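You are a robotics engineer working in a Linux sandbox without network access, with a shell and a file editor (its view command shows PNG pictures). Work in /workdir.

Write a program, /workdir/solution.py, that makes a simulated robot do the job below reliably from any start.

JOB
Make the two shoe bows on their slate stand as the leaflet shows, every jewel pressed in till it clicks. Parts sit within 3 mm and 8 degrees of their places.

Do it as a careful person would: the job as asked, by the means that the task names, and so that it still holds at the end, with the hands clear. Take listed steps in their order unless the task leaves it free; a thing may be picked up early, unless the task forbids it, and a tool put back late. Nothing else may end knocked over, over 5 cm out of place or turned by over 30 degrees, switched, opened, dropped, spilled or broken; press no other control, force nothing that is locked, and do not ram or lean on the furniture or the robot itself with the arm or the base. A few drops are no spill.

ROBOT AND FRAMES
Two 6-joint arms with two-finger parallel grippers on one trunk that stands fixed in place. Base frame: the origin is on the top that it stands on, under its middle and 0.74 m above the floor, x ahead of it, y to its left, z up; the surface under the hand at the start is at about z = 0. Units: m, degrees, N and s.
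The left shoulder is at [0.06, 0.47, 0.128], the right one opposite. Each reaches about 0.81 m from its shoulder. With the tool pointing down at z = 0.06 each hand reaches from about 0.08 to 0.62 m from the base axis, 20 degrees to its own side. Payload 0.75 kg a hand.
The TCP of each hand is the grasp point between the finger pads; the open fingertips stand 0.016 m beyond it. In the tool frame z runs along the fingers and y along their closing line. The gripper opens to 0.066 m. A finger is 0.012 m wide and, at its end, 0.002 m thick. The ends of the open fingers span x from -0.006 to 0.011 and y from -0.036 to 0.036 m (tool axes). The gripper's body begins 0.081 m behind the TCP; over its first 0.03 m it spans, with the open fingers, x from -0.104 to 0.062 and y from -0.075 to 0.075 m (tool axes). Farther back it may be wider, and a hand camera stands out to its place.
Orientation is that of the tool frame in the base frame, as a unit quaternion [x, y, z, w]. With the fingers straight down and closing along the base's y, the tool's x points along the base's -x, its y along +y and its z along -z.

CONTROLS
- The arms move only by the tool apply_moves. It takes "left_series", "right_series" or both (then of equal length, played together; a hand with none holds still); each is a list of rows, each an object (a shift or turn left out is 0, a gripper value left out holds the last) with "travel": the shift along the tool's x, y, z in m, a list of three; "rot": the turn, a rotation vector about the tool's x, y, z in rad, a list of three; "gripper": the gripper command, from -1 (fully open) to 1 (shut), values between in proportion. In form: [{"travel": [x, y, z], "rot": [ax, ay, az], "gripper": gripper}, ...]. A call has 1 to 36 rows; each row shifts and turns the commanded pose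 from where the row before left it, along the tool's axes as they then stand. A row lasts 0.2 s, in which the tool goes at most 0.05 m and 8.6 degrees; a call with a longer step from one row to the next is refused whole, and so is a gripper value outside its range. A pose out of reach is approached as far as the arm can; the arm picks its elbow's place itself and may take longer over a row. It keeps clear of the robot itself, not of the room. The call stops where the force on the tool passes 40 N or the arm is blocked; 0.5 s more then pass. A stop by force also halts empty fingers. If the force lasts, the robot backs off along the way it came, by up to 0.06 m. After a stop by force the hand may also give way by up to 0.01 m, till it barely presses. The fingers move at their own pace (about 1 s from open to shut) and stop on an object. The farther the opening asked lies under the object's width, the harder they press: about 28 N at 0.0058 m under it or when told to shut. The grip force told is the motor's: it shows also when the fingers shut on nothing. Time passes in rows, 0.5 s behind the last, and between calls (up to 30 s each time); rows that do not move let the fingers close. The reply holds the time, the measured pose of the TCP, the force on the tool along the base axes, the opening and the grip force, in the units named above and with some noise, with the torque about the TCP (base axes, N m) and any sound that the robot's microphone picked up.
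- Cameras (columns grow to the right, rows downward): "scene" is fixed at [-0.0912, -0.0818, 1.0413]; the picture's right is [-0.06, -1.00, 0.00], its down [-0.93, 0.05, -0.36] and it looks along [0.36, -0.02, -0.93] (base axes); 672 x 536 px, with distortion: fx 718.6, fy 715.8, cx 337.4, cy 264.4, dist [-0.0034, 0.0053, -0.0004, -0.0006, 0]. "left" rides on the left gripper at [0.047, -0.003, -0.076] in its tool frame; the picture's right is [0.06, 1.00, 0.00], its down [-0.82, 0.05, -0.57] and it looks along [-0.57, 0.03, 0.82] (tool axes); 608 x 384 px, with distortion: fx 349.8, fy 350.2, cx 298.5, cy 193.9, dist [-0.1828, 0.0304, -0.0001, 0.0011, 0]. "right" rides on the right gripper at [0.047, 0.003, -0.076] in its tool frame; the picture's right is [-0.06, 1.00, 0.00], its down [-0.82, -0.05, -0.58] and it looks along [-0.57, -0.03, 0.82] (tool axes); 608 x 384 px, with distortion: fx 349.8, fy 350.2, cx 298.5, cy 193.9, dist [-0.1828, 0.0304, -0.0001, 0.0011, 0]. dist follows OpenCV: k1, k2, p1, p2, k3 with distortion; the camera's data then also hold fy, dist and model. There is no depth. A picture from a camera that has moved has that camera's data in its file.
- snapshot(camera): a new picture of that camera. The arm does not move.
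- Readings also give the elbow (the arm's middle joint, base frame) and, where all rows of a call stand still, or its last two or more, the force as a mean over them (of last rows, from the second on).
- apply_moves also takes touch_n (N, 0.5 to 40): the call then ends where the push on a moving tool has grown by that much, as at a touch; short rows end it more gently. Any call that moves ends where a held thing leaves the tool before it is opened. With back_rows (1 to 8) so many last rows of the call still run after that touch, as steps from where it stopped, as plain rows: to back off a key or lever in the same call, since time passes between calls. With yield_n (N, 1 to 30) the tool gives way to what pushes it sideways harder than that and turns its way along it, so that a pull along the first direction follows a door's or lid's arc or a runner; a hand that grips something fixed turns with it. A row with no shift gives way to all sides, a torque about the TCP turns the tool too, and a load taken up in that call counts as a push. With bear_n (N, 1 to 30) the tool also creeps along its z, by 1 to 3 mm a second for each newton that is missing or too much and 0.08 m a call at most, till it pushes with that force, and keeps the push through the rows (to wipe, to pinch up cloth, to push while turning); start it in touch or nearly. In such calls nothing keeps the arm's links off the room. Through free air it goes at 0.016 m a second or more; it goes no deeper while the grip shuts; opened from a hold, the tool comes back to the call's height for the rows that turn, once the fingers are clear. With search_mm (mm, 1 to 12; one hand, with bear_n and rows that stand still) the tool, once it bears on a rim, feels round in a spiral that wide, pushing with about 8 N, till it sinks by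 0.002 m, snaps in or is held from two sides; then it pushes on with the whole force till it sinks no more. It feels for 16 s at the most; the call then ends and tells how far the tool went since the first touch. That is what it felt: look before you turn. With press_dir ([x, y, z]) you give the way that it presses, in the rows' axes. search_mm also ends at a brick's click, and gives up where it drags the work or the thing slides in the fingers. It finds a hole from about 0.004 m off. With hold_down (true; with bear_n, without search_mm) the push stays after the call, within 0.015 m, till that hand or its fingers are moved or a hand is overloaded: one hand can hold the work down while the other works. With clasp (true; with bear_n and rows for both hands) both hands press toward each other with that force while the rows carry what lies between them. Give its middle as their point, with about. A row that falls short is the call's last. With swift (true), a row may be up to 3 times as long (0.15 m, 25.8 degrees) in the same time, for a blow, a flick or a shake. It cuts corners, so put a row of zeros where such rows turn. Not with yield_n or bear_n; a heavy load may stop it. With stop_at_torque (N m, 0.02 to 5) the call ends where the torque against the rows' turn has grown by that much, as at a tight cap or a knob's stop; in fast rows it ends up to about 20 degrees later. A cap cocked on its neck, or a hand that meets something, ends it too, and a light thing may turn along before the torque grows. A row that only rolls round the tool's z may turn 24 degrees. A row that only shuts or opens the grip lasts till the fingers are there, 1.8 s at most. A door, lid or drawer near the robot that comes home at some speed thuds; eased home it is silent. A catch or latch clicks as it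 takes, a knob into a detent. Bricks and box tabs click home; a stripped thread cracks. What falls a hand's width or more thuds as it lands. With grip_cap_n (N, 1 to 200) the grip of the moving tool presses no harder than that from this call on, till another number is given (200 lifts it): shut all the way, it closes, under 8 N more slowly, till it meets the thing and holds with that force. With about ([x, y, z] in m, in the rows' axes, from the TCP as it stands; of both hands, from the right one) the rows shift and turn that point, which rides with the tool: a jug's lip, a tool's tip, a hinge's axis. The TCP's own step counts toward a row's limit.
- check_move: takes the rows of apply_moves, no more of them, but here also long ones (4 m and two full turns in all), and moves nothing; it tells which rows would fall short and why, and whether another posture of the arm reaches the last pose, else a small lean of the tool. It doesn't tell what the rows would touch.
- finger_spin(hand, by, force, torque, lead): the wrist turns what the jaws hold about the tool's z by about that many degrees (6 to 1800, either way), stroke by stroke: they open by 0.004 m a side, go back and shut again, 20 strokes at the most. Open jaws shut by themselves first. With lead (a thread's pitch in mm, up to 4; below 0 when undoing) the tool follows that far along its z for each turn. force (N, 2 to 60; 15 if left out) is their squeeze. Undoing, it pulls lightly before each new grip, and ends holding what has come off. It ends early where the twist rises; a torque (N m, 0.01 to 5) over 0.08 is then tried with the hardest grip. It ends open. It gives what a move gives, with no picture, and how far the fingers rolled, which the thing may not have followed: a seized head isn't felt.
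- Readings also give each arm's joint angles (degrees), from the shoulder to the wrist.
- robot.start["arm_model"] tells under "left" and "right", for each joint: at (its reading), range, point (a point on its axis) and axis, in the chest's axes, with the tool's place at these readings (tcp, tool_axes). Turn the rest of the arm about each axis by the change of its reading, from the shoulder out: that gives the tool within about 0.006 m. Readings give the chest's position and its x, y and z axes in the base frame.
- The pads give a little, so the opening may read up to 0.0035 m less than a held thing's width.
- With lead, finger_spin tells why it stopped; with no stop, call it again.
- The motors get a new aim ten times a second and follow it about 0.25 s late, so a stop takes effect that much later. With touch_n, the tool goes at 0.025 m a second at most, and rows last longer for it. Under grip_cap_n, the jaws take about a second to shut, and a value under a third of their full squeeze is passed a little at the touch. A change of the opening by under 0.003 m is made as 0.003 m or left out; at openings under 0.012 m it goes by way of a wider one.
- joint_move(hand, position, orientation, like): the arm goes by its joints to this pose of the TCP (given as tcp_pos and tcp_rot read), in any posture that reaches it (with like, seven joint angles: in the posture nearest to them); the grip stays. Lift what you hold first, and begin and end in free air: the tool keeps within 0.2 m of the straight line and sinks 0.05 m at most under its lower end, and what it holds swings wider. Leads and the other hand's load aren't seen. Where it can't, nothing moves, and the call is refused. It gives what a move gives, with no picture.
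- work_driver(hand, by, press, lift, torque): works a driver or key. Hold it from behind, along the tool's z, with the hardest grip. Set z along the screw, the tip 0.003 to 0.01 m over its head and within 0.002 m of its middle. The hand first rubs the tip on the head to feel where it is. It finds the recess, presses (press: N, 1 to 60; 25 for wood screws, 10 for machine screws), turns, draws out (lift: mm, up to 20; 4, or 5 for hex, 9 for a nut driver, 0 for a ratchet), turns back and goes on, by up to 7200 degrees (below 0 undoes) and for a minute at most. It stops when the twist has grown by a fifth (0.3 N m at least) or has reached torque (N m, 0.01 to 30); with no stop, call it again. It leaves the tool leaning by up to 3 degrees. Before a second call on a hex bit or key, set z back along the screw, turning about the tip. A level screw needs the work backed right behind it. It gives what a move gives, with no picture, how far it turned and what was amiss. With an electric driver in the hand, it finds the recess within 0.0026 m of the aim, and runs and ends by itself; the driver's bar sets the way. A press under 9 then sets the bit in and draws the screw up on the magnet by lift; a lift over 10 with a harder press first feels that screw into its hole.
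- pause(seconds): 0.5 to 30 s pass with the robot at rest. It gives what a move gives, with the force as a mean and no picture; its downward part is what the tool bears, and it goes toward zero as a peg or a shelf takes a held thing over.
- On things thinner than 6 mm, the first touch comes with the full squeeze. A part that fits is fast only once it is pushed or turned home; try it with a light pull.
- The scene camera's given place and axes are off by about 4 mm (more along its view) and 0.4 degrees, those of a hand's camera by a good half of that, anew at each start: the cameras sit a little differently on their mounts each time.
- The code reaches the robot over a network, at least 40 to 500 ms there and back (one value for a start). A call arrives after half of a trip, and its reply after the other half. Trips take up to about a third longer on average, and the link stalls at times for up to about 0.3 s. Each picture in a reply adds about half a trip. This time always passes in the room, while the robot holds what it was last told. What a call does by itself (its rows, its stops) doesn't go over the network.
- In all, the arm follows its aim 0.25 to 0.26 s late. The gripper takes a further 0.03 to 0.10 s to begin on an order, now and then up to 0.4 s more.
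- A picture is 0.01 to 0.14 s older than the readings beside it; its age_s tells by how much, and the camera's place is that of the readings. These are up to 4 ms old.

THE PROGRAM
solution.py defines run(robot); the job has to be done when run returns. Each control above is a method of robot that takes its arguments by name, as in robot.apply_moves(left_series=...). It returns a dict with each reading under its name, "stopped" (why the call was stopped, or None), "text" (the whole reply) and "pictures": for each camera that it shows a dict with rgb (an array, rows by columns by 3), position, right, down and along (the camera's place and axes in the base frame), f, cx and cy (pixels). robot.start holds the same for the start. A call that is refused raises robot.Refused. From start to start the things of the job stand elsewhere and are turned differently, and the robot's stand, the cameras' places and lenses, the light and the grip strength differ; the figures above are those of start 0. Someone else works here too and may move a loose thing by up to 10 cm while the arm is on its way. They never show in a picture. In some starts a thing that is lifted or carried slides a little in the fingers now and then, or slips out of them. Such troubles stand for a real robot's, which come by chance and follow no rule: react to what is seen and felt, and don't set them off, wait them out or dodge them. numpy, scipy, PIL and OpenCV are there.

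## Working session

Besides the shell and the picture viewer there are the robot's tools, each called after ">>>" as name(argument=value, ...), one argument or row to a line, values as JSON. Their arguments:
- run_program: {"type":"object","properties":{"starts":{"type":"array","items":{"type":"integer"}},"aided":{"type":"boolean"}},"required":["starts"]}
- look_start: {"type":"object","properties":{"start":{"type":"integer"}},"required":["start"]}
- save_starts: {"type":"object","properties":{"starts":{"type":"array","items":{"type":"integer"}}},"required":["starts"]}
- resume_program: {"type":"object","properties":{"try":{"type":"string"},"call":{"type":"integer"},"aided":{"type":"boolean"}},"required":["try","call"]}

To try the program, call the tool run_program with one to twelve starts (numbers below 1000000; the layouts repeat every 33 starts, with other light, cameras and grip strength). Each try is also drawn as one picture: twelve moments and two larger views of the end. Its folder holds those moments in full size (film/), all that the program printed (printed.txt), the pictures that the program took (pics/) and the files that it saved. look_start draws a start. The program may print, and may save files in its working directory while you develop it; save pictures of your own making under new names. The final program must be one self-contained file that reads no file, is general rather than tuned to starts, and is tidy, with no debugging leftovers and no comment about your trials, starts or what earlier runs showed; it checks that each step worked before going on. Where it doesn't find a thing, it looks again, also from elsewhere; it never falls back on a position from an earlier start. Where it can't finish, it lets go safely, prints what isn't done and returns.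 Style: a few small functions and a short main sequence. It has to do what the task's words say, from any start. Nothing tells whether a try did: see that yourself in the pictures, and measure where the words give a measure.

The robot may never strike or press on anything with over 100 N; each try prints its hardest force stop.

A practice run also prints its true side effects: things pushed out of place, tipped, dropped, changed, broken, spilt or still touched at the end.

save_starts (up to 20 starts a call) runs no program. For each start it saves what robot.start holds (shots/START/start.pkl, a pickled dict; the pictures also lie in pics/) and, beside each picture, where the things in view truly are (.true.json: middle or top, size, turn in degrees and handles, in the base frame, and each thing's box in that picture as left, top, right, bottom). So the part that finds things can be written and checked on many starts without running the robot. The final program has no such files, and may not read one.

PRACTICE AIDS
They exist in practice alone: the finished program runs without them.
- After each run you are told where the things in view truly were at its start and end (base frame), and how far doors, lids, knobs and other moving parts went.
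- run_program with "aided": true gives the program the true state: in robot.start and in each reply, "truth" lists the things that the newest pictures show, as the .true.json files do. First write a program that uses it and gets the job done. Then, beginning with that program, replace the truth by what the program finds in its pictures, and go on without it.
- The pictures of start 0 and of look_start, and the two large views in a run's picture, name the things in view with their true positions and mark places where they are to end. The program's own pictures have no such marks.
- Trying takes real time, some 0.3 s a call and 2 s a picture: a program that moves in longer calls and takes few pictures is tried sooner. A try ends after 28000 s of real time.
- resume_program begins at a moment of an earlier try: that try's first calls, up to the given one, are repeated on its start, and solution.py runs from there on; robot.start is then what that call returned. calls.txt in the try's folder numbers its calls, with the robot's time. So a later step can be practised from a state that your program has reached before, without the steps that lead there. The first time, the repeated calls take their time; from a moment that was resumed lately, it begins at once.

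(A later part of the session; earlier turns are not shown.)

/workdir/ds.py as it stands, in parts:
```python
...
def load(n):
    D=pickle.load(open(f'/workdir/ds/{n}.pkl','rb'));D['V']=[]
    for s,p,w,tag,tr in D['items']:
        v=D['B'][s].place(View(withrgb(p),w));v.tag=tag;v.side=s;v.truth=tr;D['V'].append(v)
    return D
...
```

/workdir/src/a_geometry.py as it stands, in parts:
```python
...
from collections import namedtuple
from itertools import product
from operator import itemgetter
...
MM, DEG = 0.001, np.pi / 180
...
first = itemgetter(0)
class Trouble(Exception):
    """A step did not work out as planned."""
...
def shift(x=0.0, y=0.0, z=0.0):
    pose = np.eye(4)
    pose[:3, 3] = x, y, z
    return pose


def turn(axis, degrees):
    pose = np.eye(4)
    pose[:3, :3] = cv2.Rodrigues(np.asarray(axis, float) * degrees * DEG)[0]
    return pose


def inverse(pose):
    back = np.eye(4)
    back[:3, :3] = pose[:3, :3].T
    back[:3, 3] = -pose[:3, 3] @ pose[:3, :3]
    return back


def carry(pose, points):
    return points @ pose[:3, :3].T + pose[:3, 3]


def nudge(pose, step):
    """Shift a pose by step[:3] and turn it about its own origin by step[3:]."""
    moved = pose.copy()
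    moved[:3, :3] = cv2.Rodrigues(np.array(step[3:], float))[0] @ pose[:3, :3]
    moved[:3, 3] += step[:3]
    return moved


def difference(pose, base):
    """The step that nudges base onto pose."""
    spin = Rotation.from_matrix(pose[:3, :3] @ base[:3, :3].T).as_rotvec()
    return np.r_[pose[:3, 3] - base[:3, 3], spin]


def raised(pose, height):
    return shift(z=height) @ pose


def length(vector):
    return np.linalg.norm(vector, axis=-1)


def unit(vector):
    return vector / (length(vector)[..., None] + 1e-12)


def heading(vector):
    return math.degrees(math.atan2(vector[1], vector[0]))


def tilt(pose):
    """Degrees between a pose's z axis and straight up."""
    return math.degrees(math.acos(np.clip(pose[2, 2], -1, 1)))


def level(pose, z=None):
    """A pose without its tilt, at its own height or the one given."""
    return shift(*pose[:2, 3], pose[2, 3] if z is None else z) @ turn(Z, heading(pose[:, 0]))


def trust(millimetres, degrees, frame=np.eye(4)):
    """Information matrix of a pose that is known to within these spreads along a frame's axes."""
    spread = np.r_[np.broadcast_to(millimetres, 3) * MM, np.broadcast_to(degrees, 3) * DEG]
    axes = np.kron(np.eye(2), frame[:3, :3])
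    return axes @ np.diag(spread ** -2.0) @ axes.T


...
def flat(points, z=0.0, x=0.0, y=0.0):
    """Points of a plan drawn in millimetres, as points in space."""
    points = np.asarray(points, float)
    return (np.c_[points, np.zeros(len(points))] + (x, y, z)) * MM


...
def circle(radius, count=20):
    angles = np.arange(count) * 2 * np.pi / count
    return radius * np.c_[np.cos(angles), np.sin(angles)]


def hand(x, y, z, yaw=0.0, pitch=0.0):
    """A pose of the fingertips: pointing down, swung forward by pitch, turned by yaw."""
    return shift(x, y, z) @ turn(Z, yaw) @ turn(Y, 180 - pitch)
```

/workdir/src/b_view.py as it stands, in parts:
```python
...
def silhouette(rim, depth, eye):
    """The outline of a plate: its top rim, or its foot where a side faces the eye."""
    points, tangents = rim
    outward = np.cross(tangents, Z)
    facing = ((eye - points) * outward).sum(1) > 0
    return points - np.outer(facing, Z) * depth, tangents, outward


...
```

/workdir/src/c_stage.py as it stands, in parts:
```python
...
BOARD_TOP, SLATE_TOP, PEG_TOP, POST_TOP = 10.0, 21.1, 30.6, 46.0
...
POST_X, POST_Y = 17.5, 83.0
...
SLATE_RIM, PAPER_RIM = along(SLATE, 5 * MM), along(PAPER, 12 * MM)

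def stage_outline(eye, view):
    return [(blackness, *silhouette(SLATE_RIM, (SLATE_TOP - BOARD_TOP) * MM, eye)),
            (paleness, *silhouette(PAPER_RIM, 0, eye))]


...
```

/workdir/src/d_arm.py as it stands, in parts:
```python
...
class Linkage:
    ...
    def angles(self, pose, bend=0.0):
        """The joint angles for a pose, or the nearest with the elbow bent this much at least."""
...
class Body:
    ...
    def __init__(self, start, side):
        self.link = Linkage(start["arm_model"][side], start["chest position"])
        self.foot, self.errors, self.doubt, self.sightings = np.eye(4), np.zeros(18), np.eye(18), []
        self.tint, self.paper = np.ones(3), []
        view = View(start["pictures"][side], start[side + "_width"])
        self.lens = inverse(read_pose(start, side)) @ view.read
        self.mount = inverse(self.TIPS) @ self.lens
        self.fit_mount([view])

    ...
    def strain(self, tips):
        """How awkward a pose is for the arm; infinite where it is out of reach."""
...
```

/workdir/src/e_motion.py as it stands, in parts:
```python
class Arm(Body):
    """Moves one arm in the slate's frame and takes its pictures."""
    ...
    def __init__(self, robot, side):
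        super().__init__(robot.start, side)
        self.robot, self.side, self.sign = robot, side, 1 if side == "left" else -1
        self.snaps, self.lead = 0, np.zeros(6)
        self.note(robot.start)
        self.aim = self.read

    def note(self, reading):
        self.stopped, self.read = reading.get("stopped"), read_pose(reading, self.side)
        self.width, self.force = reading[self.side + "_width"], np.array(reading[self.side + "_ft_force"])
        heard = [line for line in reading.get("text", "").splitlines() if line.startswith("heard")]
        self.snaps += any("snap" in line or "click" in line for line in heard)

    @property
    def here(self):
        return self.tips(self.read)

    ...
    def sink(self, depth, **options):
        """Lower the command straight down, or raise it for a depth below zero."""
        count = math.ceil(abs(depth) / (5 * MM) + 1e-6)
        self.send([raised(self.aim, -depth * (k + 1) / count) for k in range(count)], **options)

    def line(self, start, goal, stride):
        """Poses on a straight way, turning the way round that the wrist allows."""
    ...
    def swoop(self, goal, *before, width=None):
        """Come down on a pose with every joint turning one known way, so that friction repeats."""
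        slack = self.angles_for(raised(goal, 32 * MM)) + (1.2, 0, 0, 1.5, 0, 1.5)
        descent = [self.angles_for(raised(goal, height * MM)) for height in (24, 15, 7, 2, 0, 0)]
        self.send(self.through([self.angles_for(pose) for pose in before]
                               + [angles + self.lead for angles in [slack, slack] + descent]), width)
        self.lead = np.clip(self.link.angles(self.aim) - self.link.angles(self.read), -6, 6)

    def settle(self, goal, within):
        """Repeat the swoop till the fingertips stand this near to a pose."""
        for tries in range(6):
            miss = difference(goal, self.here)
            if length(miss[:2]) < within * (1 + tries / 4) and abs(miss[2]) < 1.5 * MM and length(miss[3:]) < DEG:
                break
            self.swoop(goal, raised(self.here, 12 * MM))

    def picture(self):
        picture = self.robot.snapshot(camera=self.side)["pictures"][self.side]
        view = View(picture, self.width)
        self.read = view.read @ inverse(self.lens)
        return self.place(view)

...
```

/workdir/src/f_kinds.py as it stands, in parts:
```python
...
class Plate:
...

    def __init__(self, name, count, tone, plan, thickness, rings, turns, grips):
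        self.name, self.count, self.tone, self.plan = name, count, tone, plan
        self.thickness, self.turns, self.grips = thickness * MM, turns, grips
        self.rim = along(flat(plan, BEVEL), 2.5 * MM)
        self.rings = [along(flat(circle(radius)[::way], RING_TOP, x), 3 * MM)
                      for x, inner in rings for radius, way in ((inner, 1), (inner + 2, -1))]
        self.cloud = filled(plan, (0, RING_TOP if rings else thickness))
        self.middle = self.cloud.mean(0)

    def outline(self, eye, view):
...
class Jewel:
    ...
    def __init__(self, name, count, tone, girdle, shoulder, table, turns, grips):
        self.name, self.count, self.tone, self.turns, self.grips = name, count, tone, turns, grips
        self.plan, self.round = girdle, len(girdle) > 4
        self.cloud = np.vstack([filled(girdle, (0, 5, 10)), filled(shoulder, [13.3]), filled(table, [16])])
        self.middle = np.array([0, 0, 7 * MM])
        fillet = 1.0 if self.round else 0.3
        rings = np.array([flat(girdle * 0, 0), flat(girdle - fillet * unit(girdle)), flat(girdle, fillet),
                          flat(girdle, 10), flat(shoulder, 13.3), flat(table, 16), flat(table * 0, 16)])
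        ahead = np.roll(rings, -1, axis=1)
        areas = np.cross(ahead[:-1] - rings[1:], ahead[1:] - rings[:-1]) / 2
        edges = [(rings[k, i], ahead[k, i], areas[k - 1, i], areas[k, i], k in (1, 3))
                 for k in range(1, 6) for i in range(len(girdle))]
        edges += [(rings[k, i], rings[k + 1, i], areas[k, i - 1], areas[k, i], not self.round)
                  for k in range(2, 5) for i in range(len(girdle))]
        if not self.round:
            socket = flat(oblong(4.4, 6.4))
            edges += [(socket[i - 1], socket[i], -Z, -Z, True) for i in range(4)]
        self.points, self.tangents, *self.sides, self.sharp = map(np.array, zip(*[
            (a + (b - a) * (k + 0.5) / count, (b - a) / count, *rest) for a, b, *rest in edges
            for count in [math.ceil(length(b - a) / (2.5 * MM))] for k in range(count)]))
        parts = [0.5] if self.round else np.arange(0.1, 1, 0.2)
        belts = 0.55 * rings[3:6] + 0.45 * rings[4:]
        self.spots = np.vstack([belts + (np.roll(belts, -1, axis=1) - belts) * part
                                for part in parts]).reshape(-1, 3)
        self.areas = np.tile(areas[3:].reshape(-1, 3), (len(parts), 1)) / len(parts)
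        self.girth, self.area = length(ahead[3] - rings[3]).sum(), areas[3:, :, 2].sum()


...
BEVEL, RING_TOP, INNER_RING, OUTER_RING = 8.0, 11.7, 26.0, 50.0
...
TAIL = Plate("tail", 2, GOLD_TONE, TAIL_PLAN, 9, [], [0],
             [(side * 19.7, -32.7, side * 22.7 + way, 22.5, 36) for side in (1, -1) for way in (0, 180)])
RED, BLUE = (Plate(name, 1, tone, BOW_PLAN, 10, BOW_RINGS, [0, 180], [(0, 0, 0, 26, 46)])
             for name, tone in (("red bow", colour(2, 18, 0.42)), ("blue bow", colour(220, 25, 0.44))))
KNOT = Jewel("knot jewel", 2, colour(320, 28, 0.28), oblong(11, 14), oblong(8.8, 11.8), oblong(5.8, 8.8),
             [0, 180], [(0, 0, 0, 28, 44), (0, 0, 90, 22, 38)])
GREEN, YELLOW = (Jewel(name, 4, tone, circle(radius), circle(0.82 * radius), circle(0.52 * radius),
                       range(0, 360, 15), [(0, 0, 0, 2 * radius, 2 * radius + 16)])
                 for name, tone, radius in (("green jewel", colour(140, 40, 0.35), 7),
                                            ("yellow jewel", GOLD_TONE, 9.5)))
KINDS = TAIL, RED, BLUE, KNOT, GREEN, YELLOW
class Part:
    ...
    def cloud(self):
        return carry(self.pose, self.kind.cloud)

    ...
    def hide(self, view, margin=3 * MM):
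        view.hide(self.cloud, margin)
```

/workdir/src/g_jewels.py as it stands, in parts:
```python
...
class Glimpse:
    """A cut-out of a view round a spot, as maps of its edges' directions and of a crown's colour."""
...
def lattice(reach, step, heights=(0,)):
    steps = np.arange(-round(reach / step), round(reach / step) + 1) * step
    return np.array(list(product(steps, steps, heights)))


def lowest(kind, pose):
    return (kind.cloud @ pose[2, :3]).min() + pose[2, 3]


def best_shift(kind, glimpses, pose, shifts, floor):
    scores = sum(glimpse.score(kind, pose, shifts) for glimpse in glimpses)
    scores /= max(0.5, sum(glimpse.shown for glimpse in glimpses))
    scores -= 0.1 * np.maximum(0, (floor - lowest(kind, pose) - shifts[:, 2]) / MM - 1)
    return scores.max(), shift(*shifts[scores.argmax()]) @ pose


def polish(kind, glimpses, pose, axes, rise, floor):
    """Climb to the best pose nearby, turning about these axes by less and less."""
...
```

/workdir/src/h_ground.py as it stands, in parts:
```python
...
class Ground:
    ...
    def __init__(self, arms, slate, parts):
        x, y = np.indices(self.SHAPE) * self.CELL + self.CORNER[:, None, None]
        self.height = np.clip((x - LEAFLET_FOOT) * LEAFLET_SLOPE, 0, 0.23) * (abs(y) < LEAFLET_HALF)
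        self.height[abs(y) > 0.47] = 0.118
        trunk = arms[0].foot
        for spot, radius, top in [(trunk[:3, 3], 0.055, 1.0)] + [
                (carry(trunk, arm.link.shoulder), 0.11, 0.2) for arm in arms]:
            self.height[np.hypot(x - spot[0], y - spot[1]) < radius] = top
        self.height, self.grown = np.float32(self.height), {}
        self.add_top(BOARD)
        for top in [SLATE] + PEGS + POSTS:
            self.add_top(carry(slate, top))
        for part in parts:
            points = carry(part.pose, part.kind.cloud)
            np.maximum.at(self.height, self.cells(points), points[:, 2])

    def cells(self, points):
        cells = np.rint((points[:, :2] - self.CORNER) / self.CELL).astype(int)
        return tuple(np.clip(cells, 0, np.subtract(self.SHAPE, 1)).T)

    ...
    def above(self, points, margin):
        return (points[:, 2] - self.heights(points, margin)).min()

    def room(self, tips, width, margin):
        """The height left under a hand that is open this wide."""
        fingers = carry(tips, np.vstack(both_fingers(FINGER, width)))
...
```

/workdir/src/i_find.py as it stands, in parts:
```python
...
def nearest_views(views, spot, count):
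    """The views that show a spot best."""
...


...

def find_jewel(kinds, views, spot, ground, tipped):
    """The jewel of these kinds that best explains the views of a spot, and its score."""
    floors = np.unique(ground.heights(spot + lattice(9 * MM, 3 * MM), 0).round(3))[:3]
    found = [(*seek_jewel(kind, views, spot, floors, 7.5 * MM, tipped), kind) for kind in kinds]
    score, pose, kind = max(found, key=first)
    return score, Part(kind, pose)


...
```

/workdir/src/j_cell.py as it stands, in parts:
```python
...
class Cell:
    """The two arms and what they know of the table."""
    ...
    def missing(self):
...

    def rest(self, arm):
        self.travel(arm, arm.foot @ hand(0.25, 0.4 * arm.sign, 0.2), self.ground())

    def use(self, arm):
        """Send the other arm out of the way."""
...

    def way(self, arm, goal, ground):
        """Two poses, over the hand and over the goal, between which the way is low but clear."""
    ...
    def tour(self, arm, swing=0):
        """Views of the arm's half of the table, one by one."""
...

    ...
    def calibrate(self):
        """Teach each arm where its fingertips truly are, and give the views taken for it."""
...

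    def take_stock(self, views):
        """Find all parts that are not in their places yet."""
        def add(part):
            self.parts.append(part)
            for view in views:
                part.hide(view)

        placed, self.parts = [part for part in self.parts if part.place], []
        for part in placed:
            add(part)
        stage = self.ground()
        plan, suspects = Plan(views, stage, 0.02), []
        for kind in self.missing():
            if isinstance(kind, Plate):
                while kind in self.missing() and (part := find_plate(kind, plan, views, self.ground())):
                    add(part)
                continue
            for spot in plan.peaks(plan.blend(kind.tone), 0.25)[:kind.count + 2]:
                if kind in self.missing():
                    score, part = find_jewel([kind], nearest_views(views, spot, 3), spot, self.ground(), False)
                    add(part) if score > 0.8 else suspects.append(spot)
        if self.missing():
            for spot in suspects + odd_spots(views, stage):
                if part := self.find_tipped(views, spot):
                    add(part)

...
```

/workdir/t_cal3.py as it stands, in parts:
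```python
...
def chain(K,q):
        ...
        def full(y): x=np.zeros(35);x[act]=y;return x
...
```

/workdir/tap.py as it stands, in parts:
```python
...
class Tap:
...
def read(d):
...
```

```bash
cd /workdir; sed -i 's/for side in (1, -1) for way in (0, 180)\])/for side in (1, -1) for way in (90, -90)])/' src/f_kinds.py
python - <<'EOF'
p='/workdir/src/e_motion.py';s=open(p).read()
s=s.replace('''        heard = [line for line in reading.get("text", "").splitlines() if line.startswith("heard")]
        self.snaps += any("snap" in line or "click" in line for line in heard)
''','''        self.snaps += any(sound in str(reading.get("heard")) for sound in ("snap", "click"))
''')
s=s.replace("        self.snaps, self.lead = 0, np.zeros(6)\n","        self.snaps, self.lead = 0, np.zeros(6)\n        self.load, self.held = None, np.eye(4)  # the part in the fingers, and its pose between them\n")
open(p,'w').write(s)
p='/workdir/src/h_ground.py';s=open(p).read()
s=s.replace('''        for part in parts:
            points = carry(part.pose, part.kind.cloud)
            np.maximum.at(self.height, self.cells(points), points[:, 2])
''','''        for cloud in (part.cloud for part in parts):
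            np.maximum.at(self.height, self.cells(cloud), cloud[:, 2])
''')
open(p,'w').write(s)
EOF
cat > src/k_plan.py <<'EOF'
# ------------------------------------------------------- choosing how to grip

Move = namedtuple("Move", "arm start end grip width opening final")
PITCHES = np.array([hand(0, 0, 0, 0, pitch) for pitch in range(0, 360, 5)])
DEPTHS = np.array([5, 3.5, 2, 0.5, -1, -2]) * MM
REGRIP = 7


def grip_pose(kind, grip, pitch, depth):
    x, y, yaw = kind.grips[grip][:3]
    return shift(x * MM, y * MM, kind.waist) @ turn(Z, yaw) @ PITCHES[pitch] @ shift(z=DEPTHS[depth])


class Stance:
    """A pose of a part, and the cost of holding it there by each arm, grip, pitch and depth."""

    def __init__(self, arms, kind, pose, ground, lean_limit, clearance):
        self.pose, self.onward = pose, 0
        self.cost = np.full((len(arms), len(kind.grips), len(PITCHES), len(DEPTHS)), np.inf)
        self.spin = np.zeros_like(self.cost)
        for spin, grip, pitch, lean in self.choices(kind, lean_limit):
            poses = (pose @ turn(Z, spin) @ grip_pose(kind, grip, pitch, depth) for depth in range(len(DEPTHS)))
            tips = next(poses)
            strains = np.array([arm.strain(tips) for arm in arms])
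            if strains.min() == math.inf:
                continue
            widths = np.array(kind.grips[grip][3:]) * MM
            for depth, tips in enumerate(chain([tips], poses)):
                if all(ground.room(tips, width, 1) > clearance for width in widths):
                    crowded = ground.room(tips, widths[1], 3) < 0
                    cost = (strains[:, None] + (2 * lean / lean_limit) ** 2 + (tips[2, 1] / 0.15) ** 2
                            + 2 * crowded + (DEPTHS[0] - DEPTHS[depth:]) / (3 * MM))
                    entry = np.s_[:, grip, pitch, depth:]
                    self.spin[entry][cost < self.cost[entry]] = spin
                    self.cost[entry] = np.minimum(cost, self.cost[entry])
                    break
        self.leave, self.slack = self.cost, np.zeros(self.cost.shape, int)

    def choices(self, kind, lean_limit):
        for spin, grip in product(kind.turns, range(len(kind.grips))):
            up = (self.pose @ turn(Z, spin + kind.grips[grip][2]))[2, :3]
            if abs(up[1]) < (0.14 if len(kind.turns) > 2 else 0.35):
                leans = np.degrees(np.arccos(np.clip(-PITCHES[:, :3, 2] @ up, -1, 1)))
                yield from ((spin, grip, pitch, leans[pitch]) for pitch in np.flatnonzero(leans <= lean_limit))

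    def allow(self, degrees):
        """Let the part be set down this far off the pose, to drop into it by itself."""
        steps = np.arange(-(degrees // 5), degrees // 5 + 1)
        costs = np.array([np.roll(self.cost, -step, axis=2) + (step / 2) ** 2 for step in steps])
        self.leave, self.slack = costs.min(0), steps[costs.argmin(0)]


def clear_spots(arms, kind, ground):
    """Level, empty spots for setting a part down, those between the two arms first."""
    radius = length(kind.cloud[:, :2]).max() + 8 * MM if isinstance(kind, Plate) else 32 * MM
    disc = np.vstack([flat(circle(ring, 60)) for ring in np.linspace(0, radius / MM, 12)])
    spots = []
    for x in (0.14, 0.11, -0.16, -0.125):
        row = np.array([(x, arms[0].foot[1, 3] + y, 0) for y in sorted(np.arange(-0.3, 0.31, 0.02), key=abs)])
        for spot in row:
            heights = ground.heights(spot + disc, 1)
            if np.ptp(heights) < MM and all(length(spot[:2] - other[:2]) > 0.1 for other in spots):
                spots.append(spot + Z * heights.max())
    return sorted(spots, key=lambda spot: abs(spot[1] - arms[0].foot[1, 3]))[:5]


def resting_poses(kind, lean, spots):
    spins = (0, 90) if lean == 90 and kind is KNOT else (0,)
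    period = 360 if lean == 90 else 360 // len(kind.turns)
    for spot, yaw, spin in product(spots, range(0, period, 30), spins):
        attitude = turn(Z, yaw) @ turn(Y, lean) @ turn(Z, spin)
        middle = carry(attitude, kind.middle)
        yield shift(*spot - (middle[0], middle[1], lowest(kind, attitude))) @ attitude


def next_move(cell, part, goal):
    """The first move of the cheapest way to a goal: straight there, or by way of put-downs."""
    kind, arms, ground = part.kind, cell.arms, cell.ground(without=part)
    jewel = isinstance(kind, Jewel)
    start = Stance(arms, kind, part.pose, ground, 55, 2 * MM)
    final = Stance(arms, kind, goal, ground, 22 if jewel else 35, 2.3 * MM)
    ends, spots = [final], clear_spots(arms, kind, ground)
    total = lambda end: (start.cost + end.leave).min() + end.onward
    best = [] if jewel and tilt(part.pose) > 1 else [final]
    for layer, (lean, slack) in enumerate([(0, 20), (90, 10), (180, 10)] if jewel else [(0, 0), (0, 0)], 1):
        if best and total(best[0]) < REGRIP * layer + 3:
            break
        onward = np.min([end.leave + end.onward for end in ends], axis=0)
        for pose in resting_poses(kind, lean, spots):
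            ends.append(Stance(arms, kind, pose, ground, 55, 2 * MM))
            ends[-1].onward = REGRIP + (ends[-1].cost + onward).min()
            ends[-1].allow(slack)
            best = [min(best + ends[-1:], key=total)]
    if not best or total(best[0]) == math.inf:
        raise Trouble(f"no way is seen to bring the {kind.name} to its place")
    end = best[0]
    entry = arm, grip, pitch, depth = np.unravel_index((start.cost + end.leave).argmin(), start.cost.shape)
    let_go = arm, grip, (pitch + end.slack[entry]) % len(PITCHES), depth
    hold = grip_pose(kind, grip, pitch, depth)
    tips = end.pose @ turn(Z, end.spin[let_go]) @ grip_pose(kind, *let_go[1:])
    return Move(arms[arm], start.spin[entry], tips @ inverse(hold), hold,
                *np.array(kind.grips[grip][3:]) * MM, end is final)
EOF
sed -i 's/^from itertools import product/from itertools import chain, product/' src/a_geometry.py
python - <<'EOF'
p='/workdir/src/f_kinds.py';s=open(p).read()
s=s.replace("        self.middle = self.cloud.mean(0)\n","        self.middle, self.waist = self.cloud.mean(0), 4.5 * MM\n")
s=s.replace("        self.middle = np.array([0, 0, 7 * MM])\n","        self.middle, self.waist = np.array([0, 0, 7 * MM]), 5.5 * MM\n")
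open(p,'w').write(s)
EOF
cat > src/l_work.py <<'EOF'
# ----------------------------------------------------- measuring at close range

def follow(part, view, prior, pivot=None):
    """Bring a part's pose up to date with a view, and say whether it showed where it was thought."""
    kind = part.kind
    if isinstance(kind, Plate):
        fit = Fit(kind.outline, [view], part.pose, prior, (18, 10, 5, 3), pivot)
        pose, shown = fit.pose, fit.share > 0.45 and fit.matched > 15
    else:
        coarse, fine = ([Glimpse(view, part.middle, kind, blur * MM)] for blur in (0.7, 0.3))
        pose = best_shift(kind, coarse, part.pose, lattice(5 * MM, MM), -1)[1]
        score, pose = polish(kind, fine, pose, [] if kind.round else [Z], False, -1)
        shown = score > 0.6
    if shown:
        part.pose = pose
    return shown


def follow_load(arm, view):
    """Measure how the part sits in the fingers."""
    part = arm.load
    part.pose = view.tips @ arm.held
    if not follow(part, view, trust((3, 0.7, 1.5), (1, 5, 2), view.tips), view.tips[:3, 3]):
        raise Trouble(f"the {part.kind.name} does not show in the fingers")
    arm.held = inverse(view.tips) @ part.pose


def follow_place(cell, place, view):
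    """Measure the bow or the slate on which a place lies."""
    carrier = cell.part_at(place.carrier)
    for part in cell.parts:
        if part is not carrier and (not carrier or isinstance(part.kind, Jewel)):
            part.hide(view, 2 * MM)
    if carrier:
        carrier.pose = level(carrier.pose, carrier.place.height)
        shown = follow(carrier, view, trust((2, 2, 0.8), (0.5, 0.5, 4)))
    else:
        fit = Fit(slate_outline, [view], level(cell.slate, 0), trust((2, 2, 0.8), (0.3, 0.3, 0.7)),
                  (14, 8, 4, 3), carry(cell.slate, place.spot))
        shown = fit.share > 0.45 and fit.matched > 15
        cell.slate = fit.pose if shown else cell.slate
    if not shown:
        raise Trouble(f"the place of the {place.kind.name} does not show where it was")


# ---------------------------------------------------------- picking and placing

def approach(cell, arm, tips, width=None):
    """Carry the hand over to a pose and come down on it."""
    arm.swoop(tips, *cell.way(arm, raised(tips, 32 * MM), cell.ground(without=arm.load)), width=width)


def lower(arm, tips, height, within):
    """Line up this far over a pose and sink onto it."""
    arm.settle(raised(tips, height), within)
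    arm.sink(arm.here[2, 3] - tips[2, 3])


def let_go(arm, opening):
    arm.grip(opening)
    arm.load = None
    arm.move(raised(arm.here, 35 * MM))


def pick(cell, part, move):
    arm = move.arm
    cell.use(arm)
    part.pose = part.pose @ turn(Z, move.start)
    tips = part.pose @ move.grip
    approach(cell, arm, raised(tips, max(0.025, 0.012 - cell.ground().room(tips, Arm.OPEN, 3))), Arm.OPEN)
    view = arm.picture()
    for other in cell.parts:
        if other is not part:
            other.hide(view, MM)
    if not follow(part, view, trust((3, 3, 1), (1.5, 1.5, 3)), part.middle):
        raise Trouble(f"the {part.kind.name} is no longer where it was seen")
    arm.grip(move.opening)
    lower(arm, raised(part.pose @ move.grip, SAG), 14 * MM, MM)
    arm.grip(0)
    if abs(arm.width + MM - move.width) > 2.5 * MM:
        let_go(arm, move.opening)
        raise Trouble(f"the fingers did not close squarely on the {part.kind.name}")
    slip = difference(inverse(part.pose @ move.grip) @ arm.here, np.eye(4)) * (1, 0, 1, 0, 1, 0)
    arm.load, arm.held = part, inverse(move.grip @ nudge(np.eye(4), slip))


def set_down(cell, arm, pose, opening):
    """Rest the load at a pose, or let it drop into the nearest way of lying, and look at it."""
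    part, ground = arm.load, cell.ground(without=arm.load)
    part.pose = raised(pose, -ground.above(carry(pose, part.kind.cloud), 0))
    tips = part.pose @ inverse(arm.held)
    approach(cell, arm, raised(tips, 8 * MM))
    lower(arm, tips, 8 * MM, 2 * MM)
    let_go(arm, opening)
    if isinstance(part.kind, Jewel):
        spot = part.middle
        score, found = find_jewel([part.kind], cell.close_ups(spot), spot, ground, True)
        if score < 0.7:
            raise Trouble(f"the {part.kind.name} did not stay where it was set down")
        part.pose = found.pose


def align(cell, arm, place, spin, height, within):
    """Hold the load this far over its place, by what the camera shows of both."""
    aim = lambda: raised(cell.goal(place) @ spin, height) @ inverse(arm.held)
    for _ in range(4):
        arm.settle(aim(), within)
        view = arm.picture()
        follow_load(arm, view)
        follow_place(cell, place, view)
        miss = difference(arm.load.pose, aim() @ arm.held)
        if length(miss[:2]) < 1.4 * within and length(miss[3:]) < 2 * DEG:
            return


def enter(cell, arm, place, spin):
    """Sink the load onto its post or into its ring, and say whether it has gone in."""
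    part, goal = arm.load, cell.goal(place)
    bite = goal[2, 3] + place.bite
    arm.sink(part.pose[2, 3] - bite + MM)
    view = arm.picture()
    if place.carrier:
        arm.held = inverse(view.tips) @ raised(view.tips @ arm.held, bite - (view.tips @ arm.held)[2, 3])
    follow_load(arm, view)
    follow_place(cell, place, view)
    miss = part.pose[:3, 3] - cell.goal(place)[:3, 3]
    return length(miss[:2]) < 0.8 * MM if place.carrier else miss[2] < place.bite + 2.5 * MM


def press(arm, most):
    """Press straight down till something snaps, the force is reached or the fingers slide."""
    snaps, depth, floor = arm.snaps, 0, arm.here[2, 3] - 3.5 * MM
    while arm.snaps == snaps and arm.force[2] < most and arm.here[2, 3] > floor and depth < 0.02:
        arm.sink(1.5 * MM)
        depth += 1.5 * MM
    arm.sink(-depth - 3 * MM)
    return arm.snaps > snaps


def press_from_above(cell, arm, part):
    """Press a jewel home with the tips of the shut fingers."""
    tips = arm.here
    tips[:3, 3] = carry(part.pose, 16 * MM * Z)
    tips = raised(tips, 6 * MM * abs(tips[2, 0]))
    arm.grip(0)
    lower(arm, tips, 4 * MM, 0.8 * MM)
    snapped = press(arm, 31)
    let_go(arm, 0)
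    return snapped


def seat(cell, arm, place, move):
    """Put the load in its place, pressed in if it is a jewel, and check that it sits there."""
    part, snaps = arm.load, arm.snaps
    spin = level(inverse(cell.goal(place)) @ move.end, 0)
    spin[:3, 3] = 0
    hover = place.entry + 4 * MM
    approach(cell, arm, raised(move.end, hover + 12 * MM) @ inverse(arm.held))
    align(cell, arm, place, spin, hover + 12 * MM, 3 * MM)
    for _ in range(4):
        align(cell, arm, place, spin, hover, 0.45 * MM)
        if enter(cell, arm, place, spin):
            break
        arm.move(raised(arm.here, 12 * MM))
    else:
        raise Trouble(f"the {part.kind.name} does not go in")
    if isinstance(part.kind, Plate):
        arm.sink(part.pose[2, 3] - cell.goal(place)[2, 3])
    else:
        press(arm, 24)
    let_go(arm, move.opening)
    arm.grip(Arm.OPEN)
    part.pose = cell.goal(place)
    shown = follow(part, arm.picture(), trust(2, (3, 3, 4)))
    miss = difference(part.pose, cell.goal(place))
    if isinstance(part.kind, Plate):
        done = shown and length(miss[:3]) < 4 * MM and length(miss[3:5]) < 4 * DEG
    else:
        done = arm.snaps > snaps or (shown and length(miss[:2]) < 2 * MM and press_from_above(cell, arm, part))
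    if not done:
        raise Trouble(f"the {part.kind.name} does not sit in its place")
    part.place = place


def bring(cell, part, place):
    """Take a part to its place, setting it down on the way as often as a new grip is needed."""
    for _ in range(6):
        move = next_move(cell, part, cell.goal(place))
        pick(cell, part, move)
        if move.final:
            return seat(cell, move.arm, place, move)
        set_down(cell, move.arm, move.end, move.opening)
    raise Trouble(f"the {part.kind.name} does not come to lie as it should")
EOF
python - <<'EOF'
p='/workdir/src/c_stage.py';s=open(p).read()
s=s.replace('''def stage_outline(eye, view):
    return [(blackness, *silhouette(SLATE_RIM, (SLATE_TOP - BOARD_TOP) * MM, eye)),
            (paleness, *silhouette(PAPER_RIM, 0, eye))]
''','''def slate_outline(eye, view):
    return [(blackness, *silhouette(SLATE_RIM, (SLATE_TOP - BOARD_TOP) * MM, eye))]


def stage_outline(eye, view):
    return slate_outline(eye, view) + [(paleness, *silhouette(PAPER_RIM, 0, eye))]
''')
open(p,'w').write(s)
p='/workdir/src/f_kinds.py';s=open(p).read()
s+='''

class Place:
    """Where a part belongs: on a post, or in a ring of the bow that sits at another place.

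    entry is the height over the place at which the part first meets the post or ring,
    and bite the height at which it has been caught by it.
    """

    def __init__(self, kind, side, height, entry, bite, carrier=None, ring=0):
        self.kind, self.carrier, self.ring = kind, carrier, ring * MM
        self.height, self.entry, self.bite = height * MM, entry * MM, bite * MM
        self.spot = np.array([POST_X, side * POST_Y - ring, height]) * MM


def leaflet_steps():
    """The places, step by step as the leaflet shows them, each from right to left."""
    bows = {side: Place(kind, side, 30.3, 15.7, 10) for side, kind in ((-1, BLUE), (1, RED))}
    rings = lambda kind, x: [Place(kind, side, 40.3, 1.7, 1.3, bows[side], way * x)
                             for side in (-1, 1) for way in (1, -1)]
    return [[Place(TAIL, side, SLATE_TOP, 24.9, 19) for side in (-1, 1)], list(bows.values()),
            [Place(KNOT, side, 40.3, 5.7, 1.7) for side in (-1, 1)],
            rings(GREEN, INNER_RING), rings(YELLOW, OUTER_RING)]
'''
open(p,'w').write(s)
p='/workdir/src/j_cell.py';s=open(p).read()
s=s.replace('''    def rest(self, arm):''','''    def part_at(self, place):
        return next((part for part in self.parts if place and part.place is place), None)

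    def goal(self, place):
        if place.carrier:
            return level(self.part_at(place.carrier).pose @ shift(place.ring, 0, place.height - place.carrier.height))
        return level(self.slate @ shift(*place.spot) @ turn(Z, -90))

    def rest(self, arm):''')
open(p,'w').write(s)
p='/workdir/src/l_work.py';s=open(p).read()
s=s.replace("def approach(cell","SAG = 1.2 * MM  # by which the hand sinks while the fingers shut\n\n\ndef approach(cell")
open(p,'w').write(s)
p='/workdir/src/i_find.py';s=open(p).read()
s=s.replace('''    score, pose, kind = max(found, key=first)
    return score, Part(kind, pose)
''','''    score, pose, kind = max(found, key=first)
    return score, Part(kind, settled(kind, pose, floors))
''')
s=s.replace('''def find_jewel(''','''def settled(kind, pose, floors):
    """A jewel's pose, made exactly upright, face down or on its side where it nearly is."""
    lean = tilt(pose)
    rest = 90 * round(lean / 90)
    if abs(lean - rest) > 12:
        return pose
    pivot = shift(*carry(pose, kind.middle))
    pose = pivot @ turn(unit(np.cross(Z, pose[:3, 2])), rest - lean) @ inverse(pivot) @ pose
    drops = floors - lowest(kind, pose)
    return raised(pose, drops[abs(drops).argmin()].clip(-2 * MM, 2 * MM))


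def find_jewel(''')
open(p,'w').write(s)
EOF
cat > src/m_job.py <<'EOF'
# -------------------------------------------------------------------- the job

def next_pair(cell, step):
    """The part and place to deal with next in a step, pairing them from right to left."""
    pairs = []
    for kind in KINDS:
        loose = sorted((part for part in cell.parts if part.kind is kind and not part.place),
                       key=lambda part: part.middle[1])
        pairs += zip(loose, [place for place in step if place.kind is kind and not cell.part_at(place)])
    if not pairs:
        raise Trouble(f"a {next(place for place in step if not cell.part_at(place)).kind.name} is not to be seen")
    side = cell.active.sign
    return min(pairs, key=lambda pair: (tilt(pair[0].pose) > 25, -side * pair[0].middle[1]))


def free_hand(cell):
    """Set down whatever the working hand holds, and lift the hand clear."""
    arm = cell.active
    if arm.load and arm.width > 8 * MM:
        arm.move(raised(arm.here, 30 * MM))
        part, ground = arm.load, cell.ground(without=arm.load)
        for spot, yaw in product(clear_spots(cell.arms, part.kind, ground), (0, 45, -45, 90, -90)):
            pose = turn(Z, yaw) @ arm.here @ arm.held
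            pose = shift(*spot - carry(pose, part.kind.middle)) @ pose
            if arm.strain(pose @ inverse(arm.held)) < 6:
                return set_down(cell, arm, pose, Arm.OPEN)
    let_go(arm, max(arm.width, 0.03))


def recover(cell, count):
    """After a mishap: empty the hand, and look the whole table over from new angles."""
    try:
        free_hand(cell)
    except Trouble:
        let_go(cell.active, max(cell.active.width, 0.03))
    arms = sorted(cell.arms, key=lambda arm: arm is not cell.active)
    cell.take_stock([view for arm in arms for view in cell.tour(arm, (20, -20, 0)[count % 3])])


def do_step(cell, step, mishaps):
    while not all(map(cell.part_at, step)):
        try:
            bring(cell, *next_pair(cell, step))
        except Trouble as trouble:
            mishaps.append(trouble)
            if len(mishaps) > 12:
                raise
            recover(cell, len(mishaps))
EOF
cat > dev.py <<'EOF'
"""Development harness: logging wrappers round the final code."""
import lib,functools,traceback,pickle,os,time
from lib import *
from tap import Tap
out=open('log.txt','w',1);ST={'robot':None,'o':None,'cell':None}
def P(*a): print('%3d'%ST['robot'].n,*a,file=out)
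def fmt(pose): return '[%.1f %.1f %.1f y%.1f t%.1f]'%(*pose[:3,3]/MM,heading(pose[:,0]),tilt(pose))
def truth(spot,word=''):
    T=ST['robot'].last or []
    for t in T:
        if 'slate' in t['name'] and ST['o'] is None: ST['o']=np.array([*t['centre'][:2],0])
    T=[t for t in T if word in t['name']]
    if not T or ST['o'] is None: return ''
    t=min(T,key=lambda t:length(t['centre']-ST['o']-spot))
    return 'T%s y%d t%d'%(np.rint((t['centre']-ST['o'])/MM).astype(int),t['yaw'],t['tilt'])
WORD={TAIL:'tail',RED:'glitter',BLUE:'glitter',KNOT:'knot',GREEN:'round',YELLOW:'round'}
def tr(part): return truth(part.middle,WORD[part.kind])
def wrap(owner,name,after=None,before=None):
    fn=getattr(owner,name)
    @functools.wraps(fn)
    def w(*a,**k):
        t=time.process_time()
        if before: before(*a,**k)
        r=fn(*a,**k);ST['dt']=time.process_time()-t
        if after: after(r,*a,**k)
        return r
    setattr(owner,name,w)
def keep(key): 
    def f(r,*a,**k): ST[key]=r if r is not None else a[0]
    return f
wrap(lib.Fit,'__init__',keep('fit'));wrap(lib,'polish',keep('pol'))
def q(part): return 'sh%.2f/%d'%(ST['fit'].share,ST['fit'].matched) if isinstance(part.kind,Plate) else 'sc%.2f'%ST['pol'][0]
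wrap(lib,'follow',lambda r,part,*a:P('    follow',part.kind.name,r,q(part),'d',difference(part.pose,ST['was'])/U,fmt(part.pose),tr(part)),lambda part,*a:ST.update(was=part.pose))
wrap(lib,'follow_place',lambda r,cell,place,view:P('    place',fmt(cell.goal(place)),'' if place.carrier else 'sh%.2f/%d'%(ST['fit'].share,ST['fit'].matched),'MISS',((cell.active.load.pose[:3,3]-cell.goal(place)[:3,3])/MM) if cell.active.load else ''))
wrap(lib.Arm,'swoop',lambda r,arm,goal,*a,**k:P('      swoop',difference(arm.here,goal)/U,'el%.0f'%arm.link.angles(arm.read)[2]))
wrap(lib.Arm,'sink',lambda r,arm,d,**k:P('      sink %.1f'%(d/MM),arm.here[:3,3]/MM,'F',arm.force,'snaps',arm.snaps))
wrap(lib.Arm,'grip',lambda r,arm,w:P('      grip %.1f -> %.1f'%(w/MM,arm.width/MM),arm.here[:3,3]/MM,'F',arm.force))
wrap(lib.Arm,'picture',lambda r,arm:ST.update(pics=ST.get('pics',0)+1) or P('      pic',ST['pics']))
wrap(lib,'next_move',lambda m,cell,part,goal:P('MOVE',part.kind.name,fmt(part.pose),m.arm.side,'final' if m.final else 'stage',fmt(m.end),'lean %.0f -> %.0f'%(180-tilt(part.pose@turn(Z,m.start)@m.grip),180-tilt(m.end@m.grip)),'grip',m.grip[:3,3]/MM,'%.1fs'%ST['dt']))
wrap(lib,'pick',lambda r,cell,part,m:P('  picked; tips in part',inverse(m.arm.held)[:3,3]/MM))
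wrap(lib,'enter',lambda r,*a:P('  enter',r));wrap(lib,'press',lambda r,*a:P('  press',r));wrap(lib,'press_from_above',lambda r,*a:P('  TOPPRESS',r))
wrap(lib,'seat',lambda r,cell,arm,place,m:P('DONE',place.kind.name,tr(cell.part_at(place))) or dump(cell))
wrap(lib,'find_jewel',lambda r,kinds,views,spot,g,tipped:tipped and P('   tipped?',spot/MM,'%.2f'%r[0],r[1].kind.name,fmt(r[1].pose),tr(r[1])))
wrap(lib.Cell,'take_stock',lambda r,cell,v:P('STOCK %.0fs'%ST['dt'],'missing',[k.name for k in cell.missing()],*['\n      %s %s'%(p.kind.name,fmt(p.pose)) for p in cell.parts if not p.place]) or dump(cell))
wrap(lib.Body,'learn',lambda r,*a:r or P('learn failed'))
wrap(lib.Trouble,'__init__',lambda r,s,*a:P('TROUBLE',*a))
def dump(cell):
    S=dict(n=ST['robot'].n,o=ST['o'],slate=cell.slate,active=cell.arms.index(cell.active),arms=[{k:v for k,v in a.__dict__.items() if k not in('robot','link','load','sightings','paper')} for a in cell.arms],
      parts=[(KINDS.index(p.kind),p.pose,None if not p.place else tuple(p.place.spot)+(KINDS.index(p.kind),)) for p in cell.parts])
    pickle.dump(S,open('state_%d.pkl'%S['n'],'wb'))
def restore(cell,steps,file):
    S=pickle.load(open(file,'rb'));cell.slate=S['slate'];cell.active=cell.arms[S['active']];ST['o']=S['o']
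    for a,d in zip(cell.arms,S['arms']): a.__dict__.update(d)
    for k,pose,pl in S['parts']:
        p=Part(KINDS[k],pose);cell.parts.append(p)
        if pl: p.place=[x for s in steps for x in s if x.kind is p.kind and length(x.spot-pl[:3])<1e-3][0]
def harness(main):
    def run(robot):
        ST['robot']=robot=Tap(robot);t=time.time()
        try: main(robot)
        except Exception: P('CRASH',traceback.format_exc())
        P('END real %.0fs cpu %.0fs'%(time.time()-t,time.process_time()))
    return run
EOF
cat > solution.py <<'EOF'
import sys; sys.path.insert(0,'/workdir')
from dev import *
@harness
def run(robot):
    cell=Cell(robot);cell.take_stock(cell.calibrate());mishaps=[0]*10
    for step in leaflet_steps(): lib.do_step(cell,step,mishaps)
    cell.rest(cell.active)
EOF
cat > t_p.py <<'EOF'
from ds import *
import sys
class FakeCell(Cell):
    def __init__(s,D):
        s.arms=[D['B']['right'],D['B']['left']];s.slate=np.eye(4);s.parts=[];s.active=s.arms[0];s.D=D
        for a,g in zip(s.arms,(-1,1)): a.sign=g;a.side='right' if g<0 else 'left'
    def close_ups(s,spot):
        V=[v for v in s.D['V'] if v.tag=='odd'];return nearest_views(V,spot,3)
def fmt(pose): return '[%.0f %.0f %.0f y%.0f t%.0f]'%(*pose[:3,3]/MM,heading(pose[:,0]),tilt(pose))
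for n in map(int,sys.argv[1:]):
    D=load(n);c=FakeCell(D);t=time.time();c.take_stock([v for v in D['V'] if v.tag!='odd']);print('==',n,D['sy'],[k.name for k in c.missing()],'%.0fs'%(time.time()-t))
    for step in leaflet_steps():
        while not all(map(c.part_at,step)):
            part,place=next_pair(c,step);o=[]
            for k in range(5):
                t=time.time();m=next_move(c,part,c.goal(place));c.active=m.arm
                o.append('%s %s %.0f>%.0f z%.1f %.1fs'%(fmt(part.pose),m.arm.side[0],180-tilt(part.pose@turn(Z,m.start)@m.grip),180-tilt(m.end@m.grip),m.grip[2,3]/MM,time.time()-t))
                if m.final: part.pose=c.goal(place);part.place=place;break
                lean=tilt(m.end);rest=90*round(lean/90);pv=shift(*carry(m.end,part.kind.middle));p=pv@turn(unit(np.cross(Z,m.end[:3,2])),rest-lean)@inverse(pv)@m.end
                part.pose=raised(p,-c.ground(part).above(carry(p,part.kind.cloud),0));o.append('(t%.0f)'%lean)
            print('  ',part.kind.name,*o,flush=True)
            if not part.place: raise SystemExit
EOF
timeout 550 python t_p.py 8 3 6
```

```text
== 8 -0.03 [] 5s
   tail [-77 -197 9 y2 t0] r 0>0 z2.5 0.1s
   tail [-33 210 10 y-159 t1] l 1>0 z4.0 0.1s
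   blue bow [111 307 11 y12 t0] l 20>20 z5.4 0.1s
   red bow [184 -304 10 y120 t0] r 10>10 z4.0 0.1s
   knot jewel [176 -163 10 y158 t0] r 0>0 z5.0 0.1s
   knot jewel [132 -32 10 y89 t0] r 5>5 z5.0 0.1s
   green jewel [107 -185 10 y0 t0] r 0>0 z5.0 0.4s
   green jewel [171 -53 10 y0 t0] r 0>0 z5.0 0.4s
   green jewel [82 189 10 y0 t0] l 0>0 z5.0 0.4s
   green jewel [221 106 16 y178 t180] l 40>40 z5.9 3.9s (t100) [140 68 17 y-90 t90] r 45>30 z5.1 2.7s (t15) [-160 -60 0 y75 t0] r 5>5 z5.0 0.4s
   yellow jewel [88 -138 10 y0 t0] r 0>0 z5.0 0.4s
   yellow jewel [180 -122 10 y0 t0] r 0>0 z5.0 0.4s
   yellow jewel [113 11 10 y0 t0] r 5>5 z5.0 0.4s
   yellow jewel [182 17 10 y0 t0] r 20>20 z6.4 0.3s
== 3 -0.08 [] 15s
   tail [-92 -303 10 y122 t1] r 6>5 z4.0 0.1s
   tail [-39 323 10 y-172 t0] l 0>0 z2.5 0.1s
   blue bow [128 361 10 y157 t1] l 1>0 z2.5 0.8s (t0) [-160 77 0 y0 t0] r 0>0 z2.5 0.1s
   red bow [190 -307 11 y126 t1] r 1>0 z2.5 0.1s
   knot jewel [129 131 10 y155 t0] l 0>0 z5.0 0.1s
   knot jewel [208 -111 8 y94 t30] r 0>25 z6.4 1.4s (t5) [-160 -3 0 y-30 t0] r 0>0 z5.0 0.1s
   green jewel [84 -152 10 y0 t0] r 0>0 z5.0 0.4s
   green jewel [123 -140 10 y0 t0] r 0>0 z5.0 0.4s
   green jewel [116 -82 10 y0 t0] r 0>0 z5.0 0.4s
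   green jewel [177 87 10 y0 t0] l 15>15 z6.5 0.3s
   yellow jewel [103 55 10 y0 t0] r 5>5 z5.0 0.4s
   yellow jewel [87 -214 10 y0 t0] r 0>0 z5.0 0.4s
   yellow jewel [185 -50 10 y0 t0] r 0>0 z5.0 0.4s
   yellow jewel [216 2 15 y169 t140] r 20>15 z10.2 3.6s (t175) [140 -3 26 y120 t180] l 50>30 z8.7 3.7s (t100) [140 204 19 y-90 t90] r 50>30 z5.1 2.5s (t10) [-160 -3 0 y75 t0] r 0>0 z5.0 0.4s
== 6 0.02 [] 6s
   tail [30 -353 11 y-85 t0] r 0>0 z2.5 0.1s
   tail [-67 286 12 y-128 t11] l 4>10 z4.0 0.1s
   blue bow [146 295 11 y2 t1] l 10>10 z4.0 0.1s
   red bow [161 -351 10 y11 t0] r 20>20 z5.4 0.1s
   knot jewel [150 -10 10 y12 t0] l 15>15 z6.5 0.1s
   knot jewel [183 152 10 y118 t0] l 0>0 z5.0 0.1s
   green jewel [169 202 10 y0 t0] l 0>0 z5.0 0.4s
   green jewel [107 87 10 y0 t0] l 0>0 z5.0 0.4s
   green jewel [101 47 10 y0 t0] l 5>5 z5.0 0.4s
   green jewel [138 -69 10 y0 t0] r 0>0 z5.0 0.4s
   yellow jewel [118 -221 10 y0 t0] r 0>0 z5.0 0.4s
   yellow jewel [201 -102 10 y0 t0] r 5>5 z5.0 0.4s
   yellow jewel [90 -92 10 y0 t0] r 5>5 z5.0 0.4s
   yellow jewel [217 -14 14 y160 t137] l 33>10 z8.9 3.6s (t180) [140 5 26 y120 t180] l 50>30 z8.7 3.8s (t100) [140 112 19 y-90 t90] r 50>30 z5.1 2.4s (t10) [-160 -95 0 y75 t0] l 0>0 z5.0 0.4s
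```

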